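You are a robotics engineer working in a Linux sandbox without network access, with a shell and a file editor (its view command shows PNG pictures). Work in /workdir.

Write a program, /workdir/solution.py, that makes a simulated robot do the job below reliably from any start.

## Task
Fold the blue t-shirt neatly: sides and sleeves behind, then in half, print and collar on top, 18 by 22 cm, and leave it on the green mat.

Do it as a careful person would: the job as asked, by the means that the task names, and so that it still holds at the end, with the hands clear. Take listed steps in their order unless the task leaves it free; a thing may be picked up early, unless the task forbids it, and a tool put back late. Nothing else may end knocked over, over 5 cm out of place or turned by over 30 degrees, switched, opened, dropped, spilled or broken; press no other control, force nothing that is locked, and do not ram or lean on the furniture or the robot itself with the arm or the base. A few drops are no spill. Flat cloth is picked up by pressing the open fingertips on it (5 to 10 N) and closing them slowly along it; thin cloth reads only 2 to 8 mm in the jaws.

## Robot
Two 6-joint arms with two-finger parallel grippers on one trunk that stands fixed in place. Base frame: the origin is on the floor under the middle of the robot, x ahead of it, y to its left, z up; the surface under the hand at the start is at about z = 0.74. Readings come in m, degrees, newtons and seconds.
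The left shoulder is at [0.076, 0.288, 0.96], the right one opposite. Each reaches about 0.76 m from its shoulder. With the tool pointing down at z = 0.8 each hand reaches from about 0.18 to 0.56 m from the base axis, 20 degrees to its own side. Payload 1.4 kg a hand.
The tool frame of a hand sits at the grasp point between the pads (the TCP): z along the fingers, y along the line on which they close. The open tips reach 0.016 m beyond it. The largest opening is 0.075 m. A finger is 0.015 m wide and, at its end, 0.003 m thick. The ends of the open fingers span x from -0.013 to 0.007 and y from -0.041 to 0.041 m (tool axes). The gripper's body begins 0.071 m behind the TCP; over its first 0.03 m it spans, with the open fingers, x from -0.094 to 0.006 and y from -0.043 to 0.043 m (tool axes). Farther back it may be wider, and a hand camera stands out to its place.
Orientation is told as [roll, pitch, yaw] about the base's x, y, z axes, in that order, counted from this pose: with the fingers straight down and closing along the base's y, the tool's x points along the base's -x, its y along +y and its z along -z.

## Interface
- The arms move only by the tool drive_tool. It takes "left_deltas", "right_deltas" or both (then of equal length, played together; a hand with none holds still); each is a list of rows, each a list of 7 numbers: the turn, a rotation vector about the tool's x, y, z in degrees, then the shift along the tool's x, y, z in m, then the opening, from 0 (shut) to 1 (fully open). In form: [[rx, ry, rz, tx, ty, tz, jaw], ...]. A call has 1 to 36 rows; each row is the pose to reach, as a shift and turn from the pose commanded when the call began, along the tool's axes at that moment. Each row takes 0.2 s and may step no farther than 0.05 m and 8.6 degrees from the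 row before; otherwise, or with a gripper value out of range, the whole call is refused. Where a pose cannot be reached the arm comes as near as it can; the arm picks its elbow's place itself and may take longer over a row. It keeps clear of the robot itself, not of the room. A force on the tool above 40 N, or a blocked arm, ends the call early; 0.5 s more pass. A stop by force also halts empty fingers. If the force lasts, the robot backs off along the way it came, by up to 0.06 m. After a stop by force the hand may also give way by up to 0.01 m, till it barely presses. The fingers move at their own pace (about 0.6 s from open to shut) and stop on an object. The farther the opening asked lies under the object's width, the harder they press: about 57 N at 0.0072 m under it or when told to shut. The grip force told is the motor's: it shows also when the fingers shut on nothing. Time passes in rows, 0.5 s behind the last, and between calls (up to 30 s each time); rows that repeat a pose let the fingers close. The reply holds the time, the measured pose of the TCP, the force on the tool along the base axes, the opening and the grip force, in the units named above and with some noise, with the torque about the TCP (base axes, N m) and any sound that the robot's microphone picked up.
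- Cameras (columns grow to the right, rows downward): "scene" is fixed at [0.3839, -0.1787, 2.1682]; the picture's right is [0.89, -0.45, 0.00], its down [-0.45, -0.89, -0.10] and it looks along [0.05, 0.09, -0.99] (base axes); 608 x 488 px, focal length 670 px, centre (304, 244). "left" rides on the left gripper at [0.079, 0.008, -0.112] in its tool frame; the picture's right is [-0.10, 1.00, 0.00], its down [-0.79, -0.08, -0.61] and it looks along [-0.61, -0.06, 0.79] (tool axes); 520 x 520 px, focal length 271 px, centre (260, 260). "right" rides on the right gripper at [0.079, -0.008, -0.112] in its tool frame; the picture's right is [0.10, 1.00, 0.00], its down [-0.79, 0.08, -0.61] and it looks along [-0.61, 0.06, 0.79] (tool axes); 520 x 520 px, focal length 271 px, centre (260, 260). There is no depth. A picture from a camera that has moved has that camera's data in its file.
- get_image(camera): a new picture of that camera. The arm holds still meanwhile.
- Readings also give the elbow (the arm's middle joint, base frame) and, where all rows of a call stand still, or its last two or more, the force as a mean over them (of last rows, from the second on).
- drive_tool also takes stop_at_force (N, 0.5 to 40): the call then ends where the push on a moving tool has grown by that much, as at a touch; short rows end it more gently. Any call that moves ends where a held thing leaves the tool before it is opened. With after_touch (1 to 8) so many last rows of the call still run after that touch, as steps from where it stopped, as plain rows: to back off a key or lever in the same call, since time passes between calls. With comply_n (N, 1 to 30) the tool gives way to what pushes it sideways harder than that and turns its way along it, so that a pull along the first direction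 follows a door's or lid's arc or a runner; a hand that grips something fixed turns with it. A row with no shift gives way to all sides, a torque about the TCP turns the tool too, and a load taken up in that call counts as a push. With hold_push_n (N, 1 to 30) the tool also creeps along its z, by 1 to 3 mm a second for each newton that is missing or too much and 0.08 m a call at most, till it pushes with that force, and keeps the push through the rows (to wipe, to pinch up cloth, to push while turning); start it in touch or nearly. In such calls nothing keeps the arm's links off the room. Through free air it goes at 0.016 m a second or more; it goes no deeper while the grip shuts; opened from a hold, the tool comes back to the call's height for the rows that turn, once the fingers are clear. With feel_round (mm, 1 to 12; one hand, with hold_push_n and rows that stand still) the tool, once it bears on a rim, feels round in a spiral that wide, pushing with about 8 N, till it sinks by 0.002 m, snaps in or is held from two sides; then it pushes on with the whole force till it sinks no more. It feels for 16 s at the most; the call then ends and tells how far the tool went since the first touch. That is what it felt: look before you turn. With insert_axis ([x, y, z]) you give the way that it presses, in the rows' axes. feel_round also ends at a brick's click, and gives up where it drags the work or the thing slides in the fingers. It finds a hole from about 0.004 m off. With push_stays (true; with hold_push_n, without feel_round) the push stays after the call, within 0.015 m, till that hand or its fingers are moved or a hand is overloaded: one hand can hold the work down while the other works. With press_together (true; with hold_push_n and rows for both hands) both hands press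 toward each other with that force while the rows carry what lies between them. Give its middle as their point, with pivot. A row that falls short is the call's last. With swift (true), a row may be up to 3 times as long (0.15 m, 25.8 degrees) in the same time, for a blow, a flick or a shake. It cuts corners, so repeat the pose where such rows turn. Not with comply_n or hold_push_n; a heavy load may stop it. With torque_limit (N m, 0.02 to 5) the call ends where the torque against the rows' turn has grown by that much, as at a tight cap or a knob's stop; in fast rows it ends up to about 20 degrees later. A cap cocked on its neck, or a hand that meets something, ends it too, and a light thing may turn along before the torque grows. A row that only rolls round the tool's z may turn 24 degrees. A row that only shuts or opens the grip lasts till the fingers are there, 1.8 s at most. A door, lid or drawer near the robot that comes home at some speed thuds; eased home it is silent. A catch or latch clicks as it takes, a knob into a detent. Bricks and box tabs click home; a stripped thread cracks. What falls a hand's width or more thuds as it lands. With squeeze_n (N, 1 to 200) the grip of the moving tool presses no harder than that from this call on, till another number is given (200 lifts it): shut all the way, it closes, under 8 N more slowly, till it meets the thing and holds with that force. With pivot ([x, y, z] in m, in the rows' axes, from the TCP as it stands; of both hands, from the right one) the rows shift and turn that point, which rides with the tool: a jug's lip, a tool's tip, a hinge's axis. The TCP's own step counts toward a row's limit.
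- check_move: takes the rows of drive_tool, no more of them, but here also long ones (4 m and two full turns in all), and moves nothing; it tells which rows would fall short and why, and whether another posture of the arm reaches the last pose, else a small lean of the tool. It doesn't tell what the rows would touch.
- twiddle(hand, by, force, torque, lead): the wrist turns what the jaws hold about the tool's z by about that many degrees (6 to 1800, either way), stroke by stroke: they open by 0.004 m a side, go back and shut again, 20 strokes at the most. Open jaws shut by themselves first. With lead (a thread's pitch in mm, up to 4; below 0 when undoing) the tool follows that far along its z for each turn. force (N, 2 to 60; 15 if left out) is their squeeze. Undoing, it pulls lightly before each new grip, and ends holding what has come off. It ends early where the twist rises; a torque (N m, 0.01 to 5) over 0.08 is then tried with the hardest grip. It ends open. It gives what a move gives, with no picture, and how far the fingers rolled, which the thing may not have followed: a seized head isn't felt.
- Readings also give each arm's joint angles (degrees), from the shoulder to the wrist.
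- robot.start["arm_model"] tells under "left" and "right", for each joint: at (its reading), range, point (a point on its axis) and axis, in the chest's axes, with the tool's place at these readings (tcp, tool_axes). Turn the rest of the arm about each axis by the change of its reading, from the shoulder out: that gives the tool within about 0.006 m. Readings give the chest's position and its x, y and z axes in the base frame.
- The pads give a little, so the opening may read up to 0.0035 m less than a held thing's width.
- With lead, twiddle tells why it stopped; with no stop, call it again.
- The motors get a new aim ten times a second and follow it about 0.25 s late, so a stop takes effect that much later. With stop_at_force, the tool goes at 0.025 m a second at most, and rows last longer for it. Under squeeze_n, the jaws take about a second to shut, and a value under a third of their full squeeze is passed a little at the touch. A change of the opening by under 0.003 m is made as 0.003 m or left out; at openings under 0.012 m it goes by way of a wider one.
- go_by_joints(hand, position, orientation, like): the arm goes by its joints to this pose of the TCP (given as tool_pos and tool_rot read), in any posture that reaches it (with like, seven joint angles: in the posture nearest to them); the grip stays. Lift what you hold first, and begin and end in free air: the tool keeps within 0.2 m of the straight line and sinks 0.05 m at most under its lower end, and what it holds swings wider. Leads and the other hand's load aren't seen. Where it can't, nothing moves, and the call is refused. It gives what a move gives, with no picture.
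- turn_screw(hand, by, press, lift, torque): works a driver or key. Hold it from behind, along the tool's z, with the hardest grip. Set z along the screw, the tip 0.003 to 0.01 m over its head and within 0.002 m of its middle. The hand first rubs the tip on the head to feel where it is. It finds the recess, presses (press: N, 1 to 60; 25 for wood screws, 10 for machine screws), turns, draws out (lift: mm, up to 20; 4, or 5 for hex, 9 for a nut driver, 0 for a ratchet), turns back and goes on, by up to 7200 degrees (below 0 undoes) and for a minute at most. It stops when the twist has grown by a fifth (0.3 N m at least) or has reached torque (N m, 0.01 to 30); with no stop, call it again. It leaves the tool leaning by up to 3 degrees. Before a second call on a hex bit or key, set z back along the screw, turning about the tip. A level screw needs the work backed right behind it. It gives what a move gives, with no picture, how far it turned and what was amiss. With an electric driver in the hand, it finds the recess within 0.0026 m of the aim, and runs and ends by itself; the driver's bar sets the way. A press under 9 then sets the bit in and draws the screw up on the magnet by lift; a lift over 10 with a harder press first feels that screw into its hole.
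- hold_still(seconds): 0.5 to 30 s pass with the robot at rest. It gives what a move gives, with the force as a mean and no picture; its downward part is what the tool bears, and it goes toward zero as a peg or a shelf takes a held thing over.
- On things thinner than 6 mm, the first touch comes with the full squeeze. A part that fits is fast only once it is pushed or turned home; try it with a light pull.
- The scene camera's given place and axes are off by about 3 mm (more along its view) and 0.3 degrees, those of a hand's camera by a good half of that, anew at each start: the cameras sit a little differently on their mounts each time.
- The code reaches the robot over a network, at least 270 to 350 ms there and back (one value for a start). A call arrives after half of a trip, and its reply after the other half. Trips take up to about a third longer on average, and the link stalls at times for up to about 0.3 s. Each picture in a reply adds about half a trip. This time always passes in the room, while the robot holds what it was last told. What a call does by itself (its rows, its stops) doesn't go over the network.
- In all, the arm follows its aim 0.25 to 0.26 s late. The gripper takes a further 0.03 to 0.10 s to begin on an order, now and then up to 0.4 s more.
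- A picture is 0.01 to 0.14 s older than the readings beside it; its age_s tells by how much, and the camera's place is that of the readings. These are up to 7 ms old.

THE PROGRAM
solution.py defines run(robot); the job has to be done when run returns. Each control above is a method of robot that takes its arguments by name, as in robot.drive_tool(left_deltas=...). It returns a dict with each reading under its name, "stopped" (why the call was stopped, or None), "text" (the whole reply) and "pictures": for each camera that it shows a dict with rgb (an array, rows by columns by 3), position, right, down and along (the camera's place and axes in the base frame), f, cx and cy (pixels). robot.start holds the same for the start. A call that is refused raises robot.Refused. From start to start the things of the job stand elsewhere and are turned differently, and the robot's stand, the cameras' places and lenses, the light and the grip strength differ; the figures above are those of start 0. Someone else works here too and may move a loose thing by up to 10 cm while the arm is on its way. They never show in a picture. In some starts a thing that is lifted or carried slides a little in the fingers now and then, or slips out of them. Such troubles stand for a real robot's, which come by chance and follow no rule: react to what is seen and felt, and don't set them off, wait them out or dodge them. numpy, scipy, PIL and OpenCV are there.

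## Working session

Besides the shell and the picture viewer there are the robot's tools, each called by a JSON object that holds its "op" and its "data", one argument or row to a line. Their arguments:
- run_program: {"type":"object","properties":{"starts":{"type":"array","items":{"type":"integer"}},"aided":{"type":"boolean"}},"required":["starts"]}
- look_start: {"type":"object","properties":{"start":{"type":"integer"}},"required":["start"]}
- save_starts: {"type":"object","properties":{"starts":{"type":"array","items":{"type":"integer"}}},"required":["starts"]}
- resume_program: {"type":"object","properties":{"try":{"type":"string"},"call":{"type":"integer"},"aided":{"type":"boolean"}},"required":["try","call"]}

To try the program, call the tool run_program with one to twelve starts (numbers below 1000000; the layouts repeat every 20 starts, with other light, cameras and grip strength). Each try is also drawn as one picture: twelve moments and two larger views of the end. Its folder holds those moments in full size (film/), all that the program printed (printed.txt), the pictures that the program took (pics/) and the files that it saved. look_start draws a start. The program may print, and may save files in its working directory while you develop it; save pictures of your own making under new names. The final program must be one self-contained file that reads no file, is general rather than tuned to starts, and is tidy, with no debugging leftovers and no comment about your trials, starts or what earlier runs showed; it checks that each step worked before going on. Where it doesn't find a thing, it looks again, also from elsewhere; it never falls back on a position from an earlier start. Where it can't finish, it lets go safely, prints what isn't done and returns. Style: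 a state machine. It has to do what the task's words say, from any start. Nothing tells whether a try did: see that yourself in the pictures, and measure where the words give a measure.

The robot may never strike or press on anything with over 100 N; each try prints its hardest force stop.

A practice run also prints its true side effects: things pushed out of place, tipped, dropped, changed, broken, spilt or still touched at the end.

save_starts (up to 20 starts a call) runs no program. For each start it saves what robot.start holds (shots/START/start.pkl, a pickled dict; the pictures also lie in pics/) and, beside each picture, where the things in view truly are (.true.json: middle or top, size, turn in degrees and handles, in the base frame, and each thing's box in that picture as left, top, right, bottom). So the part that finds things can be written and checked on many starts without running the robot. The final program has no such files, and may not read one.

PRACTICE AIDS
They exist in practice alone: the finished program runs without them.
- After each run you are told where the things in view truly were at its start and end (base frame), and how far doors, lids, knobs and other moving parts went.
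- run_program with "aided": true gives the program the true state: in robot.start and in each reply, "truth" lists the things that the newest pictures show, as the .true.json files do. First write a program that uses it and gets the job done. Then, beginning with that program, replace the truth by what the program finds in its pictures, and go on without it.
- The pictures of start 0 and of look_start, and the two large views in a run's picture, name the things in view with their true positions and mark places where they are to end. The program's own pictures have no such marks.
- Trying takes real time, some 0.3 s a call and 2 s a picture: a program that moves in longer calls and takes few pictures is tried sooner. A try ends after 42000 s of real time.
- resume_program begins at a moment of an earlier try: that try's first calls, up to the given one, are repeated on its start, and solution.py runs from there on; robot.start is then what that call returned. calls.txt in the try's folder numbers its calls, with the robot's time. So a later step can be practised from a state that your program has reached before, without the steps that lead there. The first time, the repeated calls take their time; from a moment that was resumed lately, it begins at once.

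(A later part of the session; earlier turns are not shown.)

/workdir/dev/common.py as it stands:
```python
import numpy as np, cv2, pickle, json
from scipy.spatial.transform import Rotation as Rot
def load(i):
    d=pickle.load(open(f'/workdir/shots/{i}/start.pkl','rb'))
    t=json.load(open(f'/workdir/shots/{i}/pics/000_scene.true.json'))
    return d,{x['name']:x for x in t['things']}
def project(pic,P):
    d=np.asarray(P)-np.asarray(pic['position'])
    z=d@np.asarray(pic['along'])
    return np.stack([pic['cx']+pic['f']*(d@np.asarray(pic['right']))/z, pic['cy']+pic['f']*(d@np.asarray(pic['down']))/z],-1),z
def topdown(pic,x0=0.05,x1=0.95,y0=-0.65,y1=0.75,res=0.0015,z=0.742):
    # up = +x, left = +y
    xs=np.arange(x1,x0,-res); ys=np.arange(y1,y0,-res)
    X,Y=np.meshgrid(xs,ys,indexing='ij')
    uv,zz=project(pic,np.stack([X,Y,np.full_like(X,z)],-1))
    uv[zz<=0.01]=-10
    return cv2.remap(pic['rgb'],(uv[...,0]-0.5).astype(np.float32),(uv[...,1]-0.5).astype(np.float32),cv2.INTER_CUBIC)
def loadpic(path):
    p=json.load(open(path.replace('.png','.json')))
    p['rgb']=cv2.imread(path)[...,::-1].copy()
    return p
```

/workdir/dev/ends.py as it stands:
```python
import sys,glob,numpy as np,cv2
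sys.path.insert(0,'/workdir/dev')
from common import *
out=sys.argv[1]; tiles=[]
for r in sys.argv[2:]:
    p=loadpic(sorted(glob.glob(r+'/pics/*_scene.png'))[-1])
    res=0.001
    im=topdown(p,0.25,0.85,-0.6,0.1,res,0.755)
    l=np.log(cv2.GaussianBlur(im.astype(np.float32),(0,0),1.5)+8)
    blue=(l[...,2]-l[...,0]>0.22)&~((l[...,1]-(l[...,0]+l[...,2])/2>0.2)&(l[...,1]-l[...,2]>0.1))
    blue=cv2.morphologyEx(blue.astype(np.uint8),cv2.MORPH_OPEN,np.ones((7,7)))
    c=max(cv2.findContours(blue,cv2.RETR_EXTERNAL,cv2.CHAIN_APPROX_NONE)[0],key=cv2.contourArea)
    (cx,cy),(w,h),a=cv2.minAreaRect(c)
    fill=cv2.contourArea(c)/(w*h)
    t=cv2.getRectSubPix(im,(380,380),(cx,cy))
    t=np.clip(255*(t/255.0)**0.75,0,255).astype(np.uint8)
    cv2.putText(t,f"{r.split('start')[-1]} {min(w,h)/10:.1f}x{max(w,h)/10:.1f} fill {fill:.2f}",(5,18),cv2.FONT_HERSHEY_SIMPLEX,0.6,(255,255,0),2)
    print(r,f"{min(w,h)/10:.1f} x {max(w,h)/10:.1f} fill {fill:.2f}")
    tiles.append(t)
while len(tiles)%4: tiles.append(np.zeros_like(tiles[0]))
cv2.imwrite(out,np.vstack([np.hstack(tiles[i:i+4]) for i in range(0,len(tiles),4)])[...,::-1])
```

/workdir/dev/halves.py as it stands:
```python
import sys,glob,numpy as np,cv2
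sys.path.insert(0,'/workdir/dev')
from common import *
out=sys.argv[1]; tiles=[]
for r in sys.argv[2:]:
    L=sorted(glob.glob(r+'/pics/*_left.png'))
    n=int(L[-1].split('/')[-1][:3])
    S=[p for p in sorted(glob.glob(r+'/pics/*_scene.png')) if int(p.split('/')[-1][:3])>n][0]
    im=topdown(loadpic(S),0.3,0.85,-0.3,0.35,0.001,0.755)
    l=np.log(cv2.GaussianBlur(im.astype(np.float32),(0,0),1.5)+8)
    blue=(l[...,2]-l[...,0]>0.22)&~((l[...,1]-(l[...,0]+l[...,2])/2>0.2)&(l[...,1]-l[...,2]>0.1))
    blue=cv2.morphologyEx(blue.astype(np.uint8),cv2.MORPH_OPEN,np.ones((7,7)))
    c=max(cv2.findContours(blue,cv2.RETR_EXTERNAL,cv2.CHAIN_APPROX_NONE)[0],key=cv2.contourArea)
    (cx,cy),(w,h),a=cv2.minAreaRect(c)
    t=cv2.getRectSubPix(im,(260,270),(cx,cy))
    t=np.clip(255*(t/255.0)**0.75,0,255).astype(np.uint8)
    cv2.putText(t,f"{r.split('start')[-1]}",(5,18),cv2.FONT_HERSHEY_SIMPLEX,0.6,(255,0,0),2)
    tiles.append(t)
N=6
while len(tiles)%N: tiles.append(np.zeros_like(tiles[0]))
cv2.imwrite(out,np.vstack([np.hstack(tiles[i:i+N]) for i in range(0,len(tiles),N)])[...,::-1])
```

```bash
cd /workdir && cmp solution.py /tmp/solution_clean_027.py && python dev/ends.py /tmp/ends027.png runs/027_start* && python dev/halves.py /tmp/h027.png runs/027_start*
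```

```text
runs/027_start280 18.4 x 21.5 fill 0.92
runs/027_start281 18.7 x 21.1 fill 0.95
runs/027_start282 18.4 x 21.1 fill 0.90
runs/027_start283 17.8 x 21.9 fill 0.95
runs/027_start284 18.1 x 21.3 fill 0.93
runs/027_start286 18.4 x 20.9 fill 0.93
runs/027_start287 18.7 x 21.2 fill 0.93
runs/027_start288 17.6 x 21.1 fill 0.91
runs/027_start289 17.8 x 21.4 fill 0.92
runs/027_start290 18.9 x 20.7 fill 0.91
```

View /tmp/ends027.png

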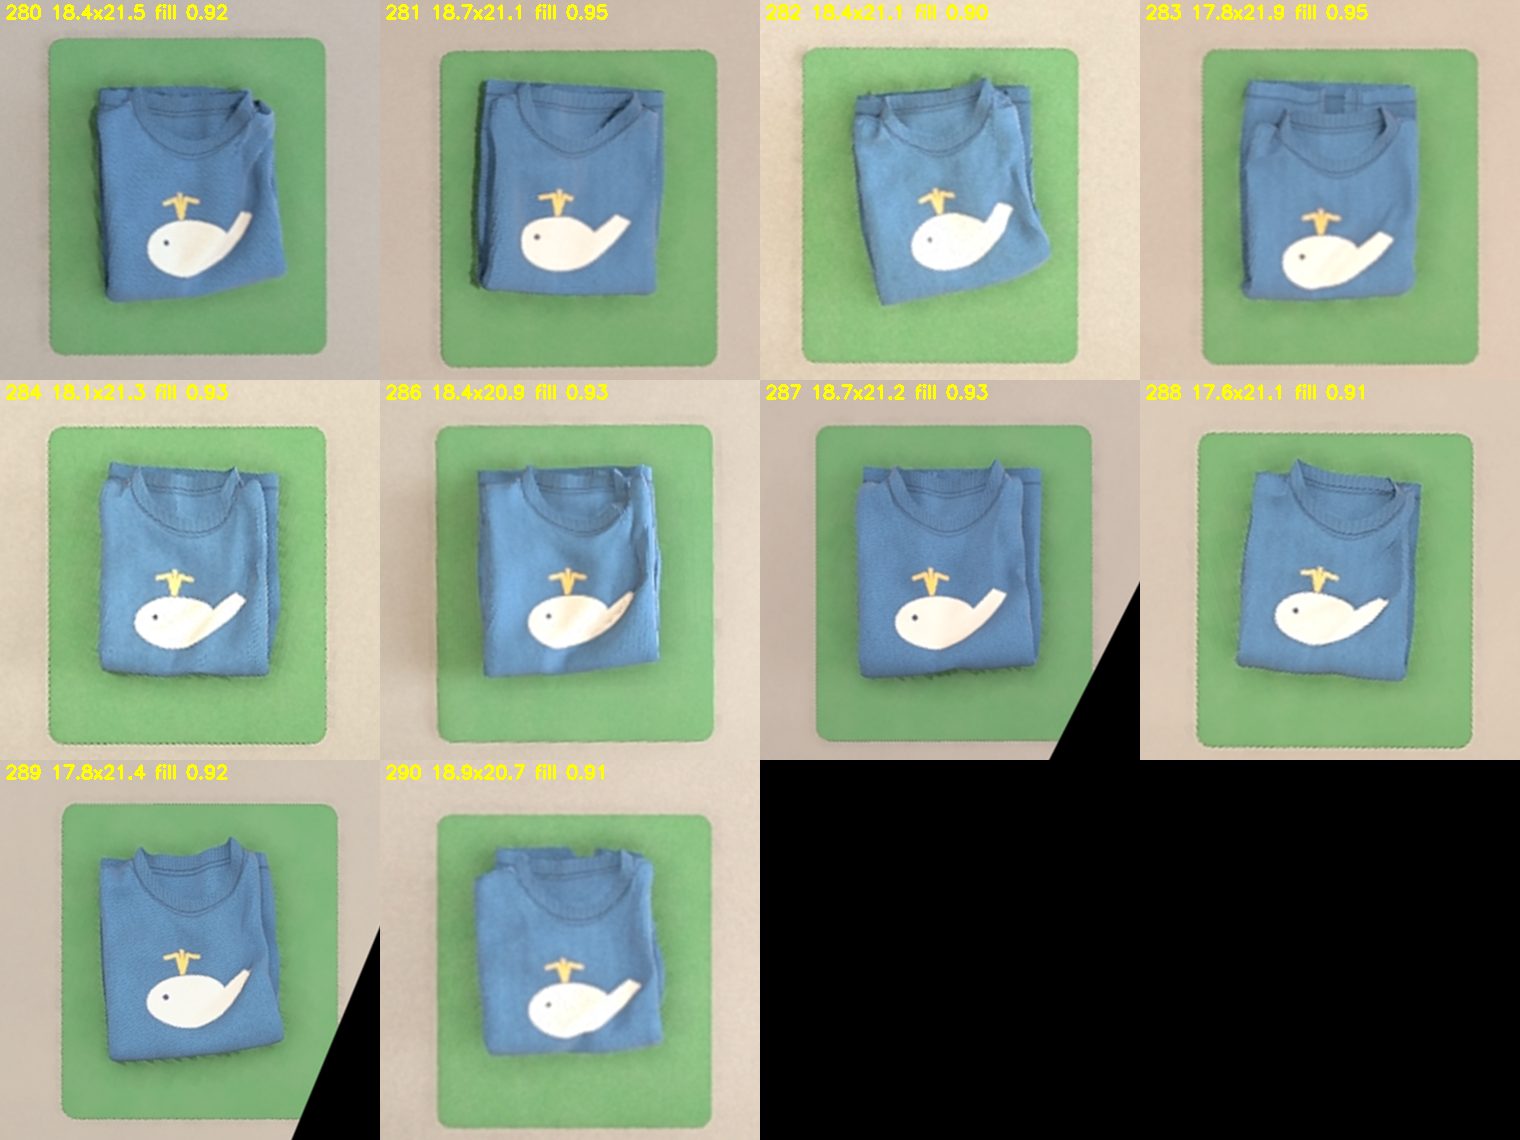

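View /tmp/h027.png

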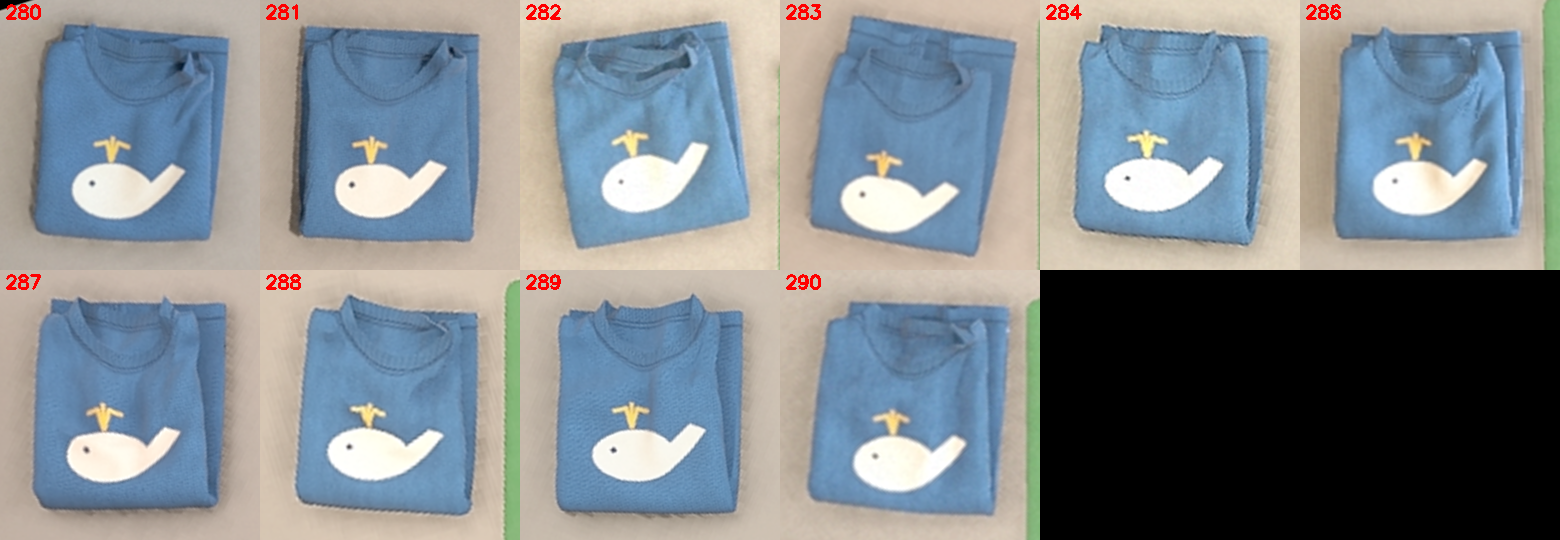

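{"op": "run_program", "data": {
  "starts": [285,291,292,293,294,295,296,297,298,299],
  "aided": false
}}

```text
start 285: the program ran to its end; ended at 219 s after 93 calls; force stops 0; side effects: none; picture: runs/028_start285/film.png
truly, at the start (base frame, m): green mat top [0.5, -0.202, 0.743], turned -90.0 degrees; blue t-shirt middle [0.447, 0.318, 0.742], its own corners (two of the hem, then the upper outer ends) [[0.653, 0.121, 0.742], [0.326, 0.06, 0.742], [0.178, 0.384, 0.743], [0.674, 0.477, 0.743]], the middle of its top edge [0.41, 0.517, 0.742], 100% lying open
truly, at the end (base frame, m): green mat top [0.5, -0.202, 0.743], turned -90.0 degrees; blue t-shirt middle [0.508, -0.192, 0.756], its own corners (two of the hem, then the upper outer ends) [[0.604, -0.186, 0.756], [0.608, -0.217, 0.753], [0.525, -0.123, 0.762], [0.537, -0.253, 0.754]], the middle of its top edge [0.613, -0.198, 0.756], 25% lying open
The folded shirt lies on the mat and measures 18.0 by 21.4 cm.

start 291: the program ran to its end; ended at 198 s after 84 calls; force stops 0; side effects: none; picture: runs/028_start291/film.png
truly, at the start (base frame, m): green mat top [0.55, -0.302, 0.743], turned -90.0 degrees; blue t-shirt middle [0.519, 0.19, 0.742], its own corners (two of the hem, then the upper outer ends) [[0.719, -0.014, 0.742], [0.39, -0.064, 0.742], [0.252, 0.265, 0.743], [0.751, 0.342, 0.743]], the middle of its top edge [0.488, 0.39, 0.742], 100% lying open
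truly, at the end (base frame, m): green mat top [0.55, -0.302, 0.743], turned -90.0 degrees; blue t-shirt middle [0.551, -0.299, 0.756], its own corners (two of the hem, then the upper outer ends) [[0.65, -0.289, 0.759], [0.65, -0.318, 0.752], [0.561, -0.232, 0.757], [0.582, -0.354, 0.752]], the middle of its top edge [0.654, -0.295, 0.761], 25% lying open
The folded shirt lies on the mat and measures 18.3 by 21.5 cm.

start 292: the program ran to its end; ended at 218 s after 93 calls; force stops 0; side effects: none; picture: runs/028_start292/film.png
truly, at the start (base frame, m): green mat top [0.5, -0.252, 0.743], turned -90.0 degrees; blue t-shirt middle [0.451, 0.288, 0.742], its own corners (two of the hem, then the upper outer ends) [[0.593, 0.041, 0.742], [0.262, 0.074, 0.742], [0.211, 0.427, 0.743], [0.713, 0.377, 0.743]], the middle of its top edge [0.471, 0.49, 0.742], 100% lying open
truly, at the end (base frame, m): green mat top [0.5, -0.252, 0.743], turned -90.0 degrees; blue t-shirt middle [0.508, -0.258, 0.756], its own corners (two of the hem, then the upper outer ends) [[0.615, -0.242, 0.754], [0.613, -0.283, 0.765], [0.512, -0.195, 0.756], [0.521, -0.309, 0.752]], the middle of its top edge [0.602, -0.273, 0.764], 25% lying open
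The folded shirt lies on the mat and measures 18.2 by 21.6 cm.

start 293: the program ran to its end; ended at 218 s after 94 calls; force stops 0; side effects: none; picture: runs/028_start293/film.png
truly, at the start (base frame, m): green mat top [0.5, -0.202, 0.743], turned -90.0 degrees; blue t-shirt middle [0.437, 0.328, 0.742], its own corners (two of the hem, then the upper outer ends) [[0.613, 0.104, 0.742], [0.281, 0.09, 0.742], [0.18, 0.432, 0.743], [0.684, 0.453, 0.743]], the middle of its top edge [0.428, 0.531, 0.742], 100% lying open
truly, at the end (base frame, m): green mat top [0.5, -0.202, 0.743], turned -90.0 degrees; blue t-shirt middle [0.507, -0.204, 0.755], its own corners (two of the hem, then the upper outer ends) [[0.602, -0.191, 0.757], [0.609, -0.209, 0.753], [0.519, -0.135, 0.76], [0.541, -0.264, 0.752]], the middle of its top edge [0.611, -0.205, 0.758], 25% lying open
The folded shirt lies on the mat and measures 17.8 by 21.2 cm.

start 294: the program ran to its end; ended at 215 s after 93 calls; force stops 0; side effects: none; picture: runs/028_start294/film.png
truly, at the start (base frame, m): green mat top [0.5, -0.202, 0.743], turned -90.0 degrees; blue t-shirt middle [0.435, 0.254, 0.742], its own corners (two of the hem, then the upper outer ends) [[0.599, 0.02, 0.742], [0.266, 0.025, 0.742], [0.184, 0.372, 0.743], [0.689, 0.366, 0.743]], the middle of its top edge [0.438, 0.457, 0.742], 100% lying open
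truly, at the end (base frame, m): green mat top [0.5, -0.202, 0.743], turned -90.0 degrees; blue t-shirt middle [0.514, -0.193, 0.755], its own corners (two of the hem, then the upper outer ends) [[0.617, -0.178, 0.765], [0.612, -0.217, 0.753], [0.526, -0.12, 0.76], [0.552, -0.256, 0.753]], the middle of its top edge [0.62, -0.186, 0.761], 24% lying open
The folded shirt lies on the mat and measures 18.3 by 21.7 cm.

start 295: the program ran to its end; ended at 199 s after 83 calls; force stops 0; side effects: none; picture: runs/028_start295/film.png
truly, at the start (base frame, m): green mat top [0.5, -0.202, 0.743], turned -90.0 degrees; blue t-shirt middle [0.463, 0.34, 0.742], its own corners (two of the hem, then the upper outer ends) [[0.548, 0.068, 0.742], [0.232, 0.172, 0.742], [0.259, 0.528, 0.743], [0.739, 0.37, 0.743]], the middle of its top edge [0.527, 0.532, 0.742], 100% lying open
truly, at the end (base frame, m): green mat top [0.5, -0.202, 0.743], turned -90.0 degrees; blue t-shirt middle [0.515, -0.175, 0.756], its own corners (two of the hem, then the upper outer ends) [[0.629, -0.17, 0.761], [0.619, -0.218, 0.764], [0.531, -0.158, 0.756], [0.536, -0.232, 0.756]], the middle of its top edge [0.604, -0.2, 0.755], 26% lying open
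The folded shirt lies on the mat and measures 18.4 by 22.2 cm.

start 296: the program ran to its end; ended at 216 s after 90 calls; force stops 0; side effects: none; picture: runs/028_start296/film.png
truly, at the start (base frame, m): green mat top [0.55, -0.352, 0.743], turned -90.0 degrees; blue t-shirt middle [0.46, 0.148, 0.742], its own corners (two of the hem, then the upper outer ends) [[0.647, -0.068, 0.742], [0.316, -0.098, 0.742], [0.199, 0.239, 0.743], [0.701, 0.285, 0.743]], the middle of its top edge [0.442, 0.35, 0.742], 100% lying open
truly, at the end (base frame, m): green mat top [0.55, -0.352, 0.743], turned -90.0 degrees; blue t-shirt middle [0.553, -0.358, 0.755], its own corners (two of the hem, then the upper outer ends) [[0.648, -0.356, 0.758], [0.655, -0.381, 0.753], [0.566, -0.287, 0.763], [0.581, -0.414, 0.753]], the middle of its top edge [0.659, -0.359, 0.757], 25% lying open
The folded shirt lies on the mat and measures 18.3 by 21.2 cm.

start 297: the program ran to its end; ended at 216 s after 95 calls; force stops 0; side effects: none; picture: runs/028_start297/film.png
truly, at the start (base frame, m): green mat top [0.5, -0.202, 0.743], turned -90.0 degrees; blue t-shirt middle [0.409, 0.351, 0.742], its own corners (two of the hem, then the upper outer ends) [[0.544, 0.1, 0.742], [0.214, 0.143, 0.742], [0.173, 0.497, 0.743], [0.674, 0.432, 0.743]], the middle of its top edge [0.435, 0.552, 0.742], 100% lying open
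truly, at the end (base frame, m): green mat top [0.5, -0.202, 0.743], turned -90.0 degrees; blue t-shirt middle [0.499, -0.208, 0.756], its own corners (two of the hem, then the upper outer ends) [[0.602, -0.189, 0.756], [0.607, -0.224, 0.753], [0.502, -0.137, 0.766], [0.518, -0.257, 0.751]], the middle of its top edge [0.596, -0.197, 0.761], 24% lying open
The folded shirt lies on the mat and measures 18.6 by 21.7 cm.

start 298: the program ran to its end; ended at 190 s after 84 calls; force stops 0; side effects: none; picture: runs/028_start298/film.png
truly, at the start (base frame, m): green mat top [0.5, -0.202, 0.743], turned -90.0 degrees; blue t-shirt middle [0.446, 0.268, 0.742], its own corners (two of the hem, then the upper outer ends) [[0.535, -0.003, 0.742], [0.217, 0.097, 0.742], [0.24, 0.454, 0.743], [0.721, 0.301, 0.743]], the middle of its top edge [0.507, 0.461, 0.742], 100% lying open
truly, at the end (base frame, m): green mat top [0.5, -0.202, 0.743], turned -90.0 degrees; blue t-shirt middle [0.5, -0.211, 0.757], its own corners (two of the hem, then the upper outer ends) [[0.607, -0.189, 0.754], [0.602, -0.215, 0.752], [0.495, -0.164, 0.756], [0.523, -0.261, 0.752]], the middle of its top edge [0.6, -0.213, 0.755], 24% lying open
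The folded shirt lies on the mat and measures 17.8 by 21.5 cm.

start 299: the program ran to its end; ended at 217 s after 92 calls; force stops 0; side effects: none; picture: runs/028_start299/film.png
truly, at the start (base frame, m): green mat top [0.55, -0.352, 0.743], turned -90.0 degrees; blue t-shirt middle [0.442, 0.102, 0.742], its own corners (two of the hem, then the upper outer ends) [[0.607, -0.131, 0.742], [0.274, -0.128, 0.742], [0.191, 0.219, 0.743], [0.695, 0.215, 0.743]], the middle of its top edge [0.444, 0.305, 0.742], 100% lying open
truly, at the end (base frame, m): green mat top [0.55, -0.352, 0.743], turned -90.0 degrees; blue t-shirt middle [0.555, -0.34, 0.756], its own corners (two of the hem, then the upper outer ends) [[0.651, -0.332, 0.753], [0.653, -0.36, 0.753], [0.57, -0.268, 0.763], [0.576, -0.397, 0.752]], the middle of its top edge [0.66, -0.336, 0.751], 24% lying open
The folded shirt lies on the mat and measures 18.2 by 22.0 cm.
```

```bash
cd /workdir && cmp solution.py /tmp/solution_clean_027.py && cmp solution.py runs/028_start299/solution.py && echo identical; python dev/ends.py /tmp/ends028.png runs/028_start*; cat runs/02[78]_start*/printed.txt | grep -v measures | wc -l; grep -n "^import\|^from" solution.py; tail -4 solution.py
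```

```text
identical
runs/028_start285 17.9 x 21.2 fill 0.94
runs/028_start291 18.1 x 21.2 fill 0.91
runs/028_start292 18.0 x 21.3 fill 0.94
runs/028_start293 17.6 x 20.8 fill 0.95
runs/028_start294 18.2 x 21.5 fill 0.93
runs/028_start295 18.2 x 21.9 fill 0.95
runs/028_start296 17.9 x 21.0 fill 0.92
runs/028_start297 18.5 x 21.3 fill 0.90
runs/028_start298 17.7 x 21.3 fill 0.93
runs/028_start299 18.0 x 21.6 fill 0.91
0
2:import collections
3:import contextlib
4:import enum
5:import itertools
6:import re
8:import cv2
9:import numpy as np
10:from scipy.ndimage import map_coordinates
11:from scipy.optimize import least_squares
12:from scipy.spatial.transform import Rotation


def run(robot):
    Job(robot).run()
```

View /tmp/ends028.png

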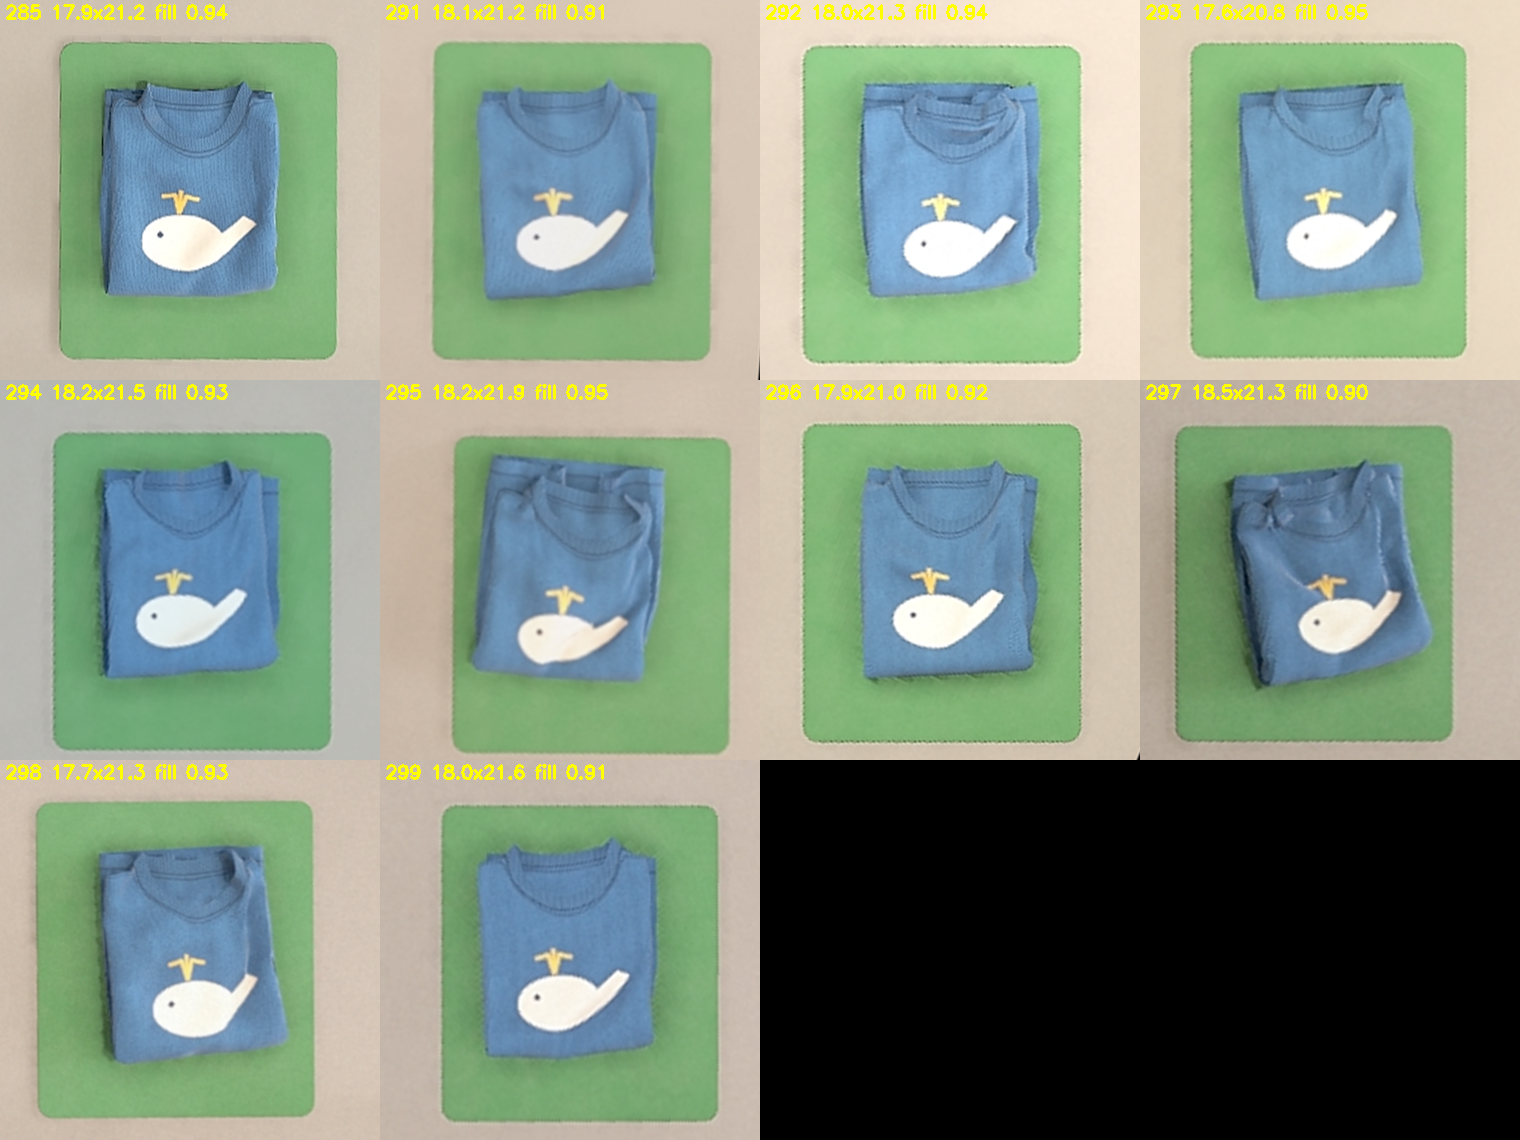

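View /workdir/runs/028_start297/film.png

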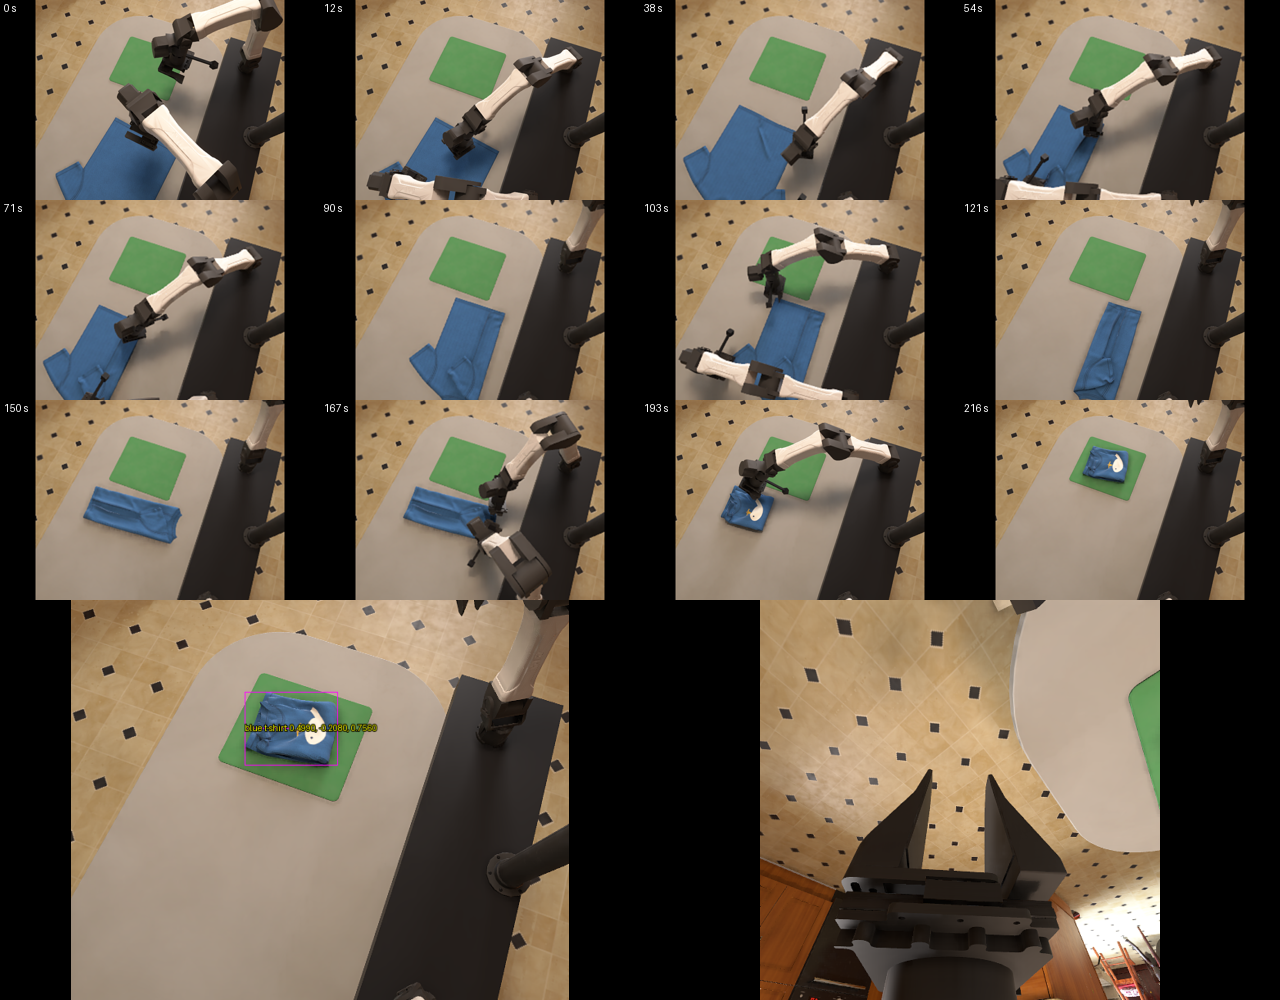

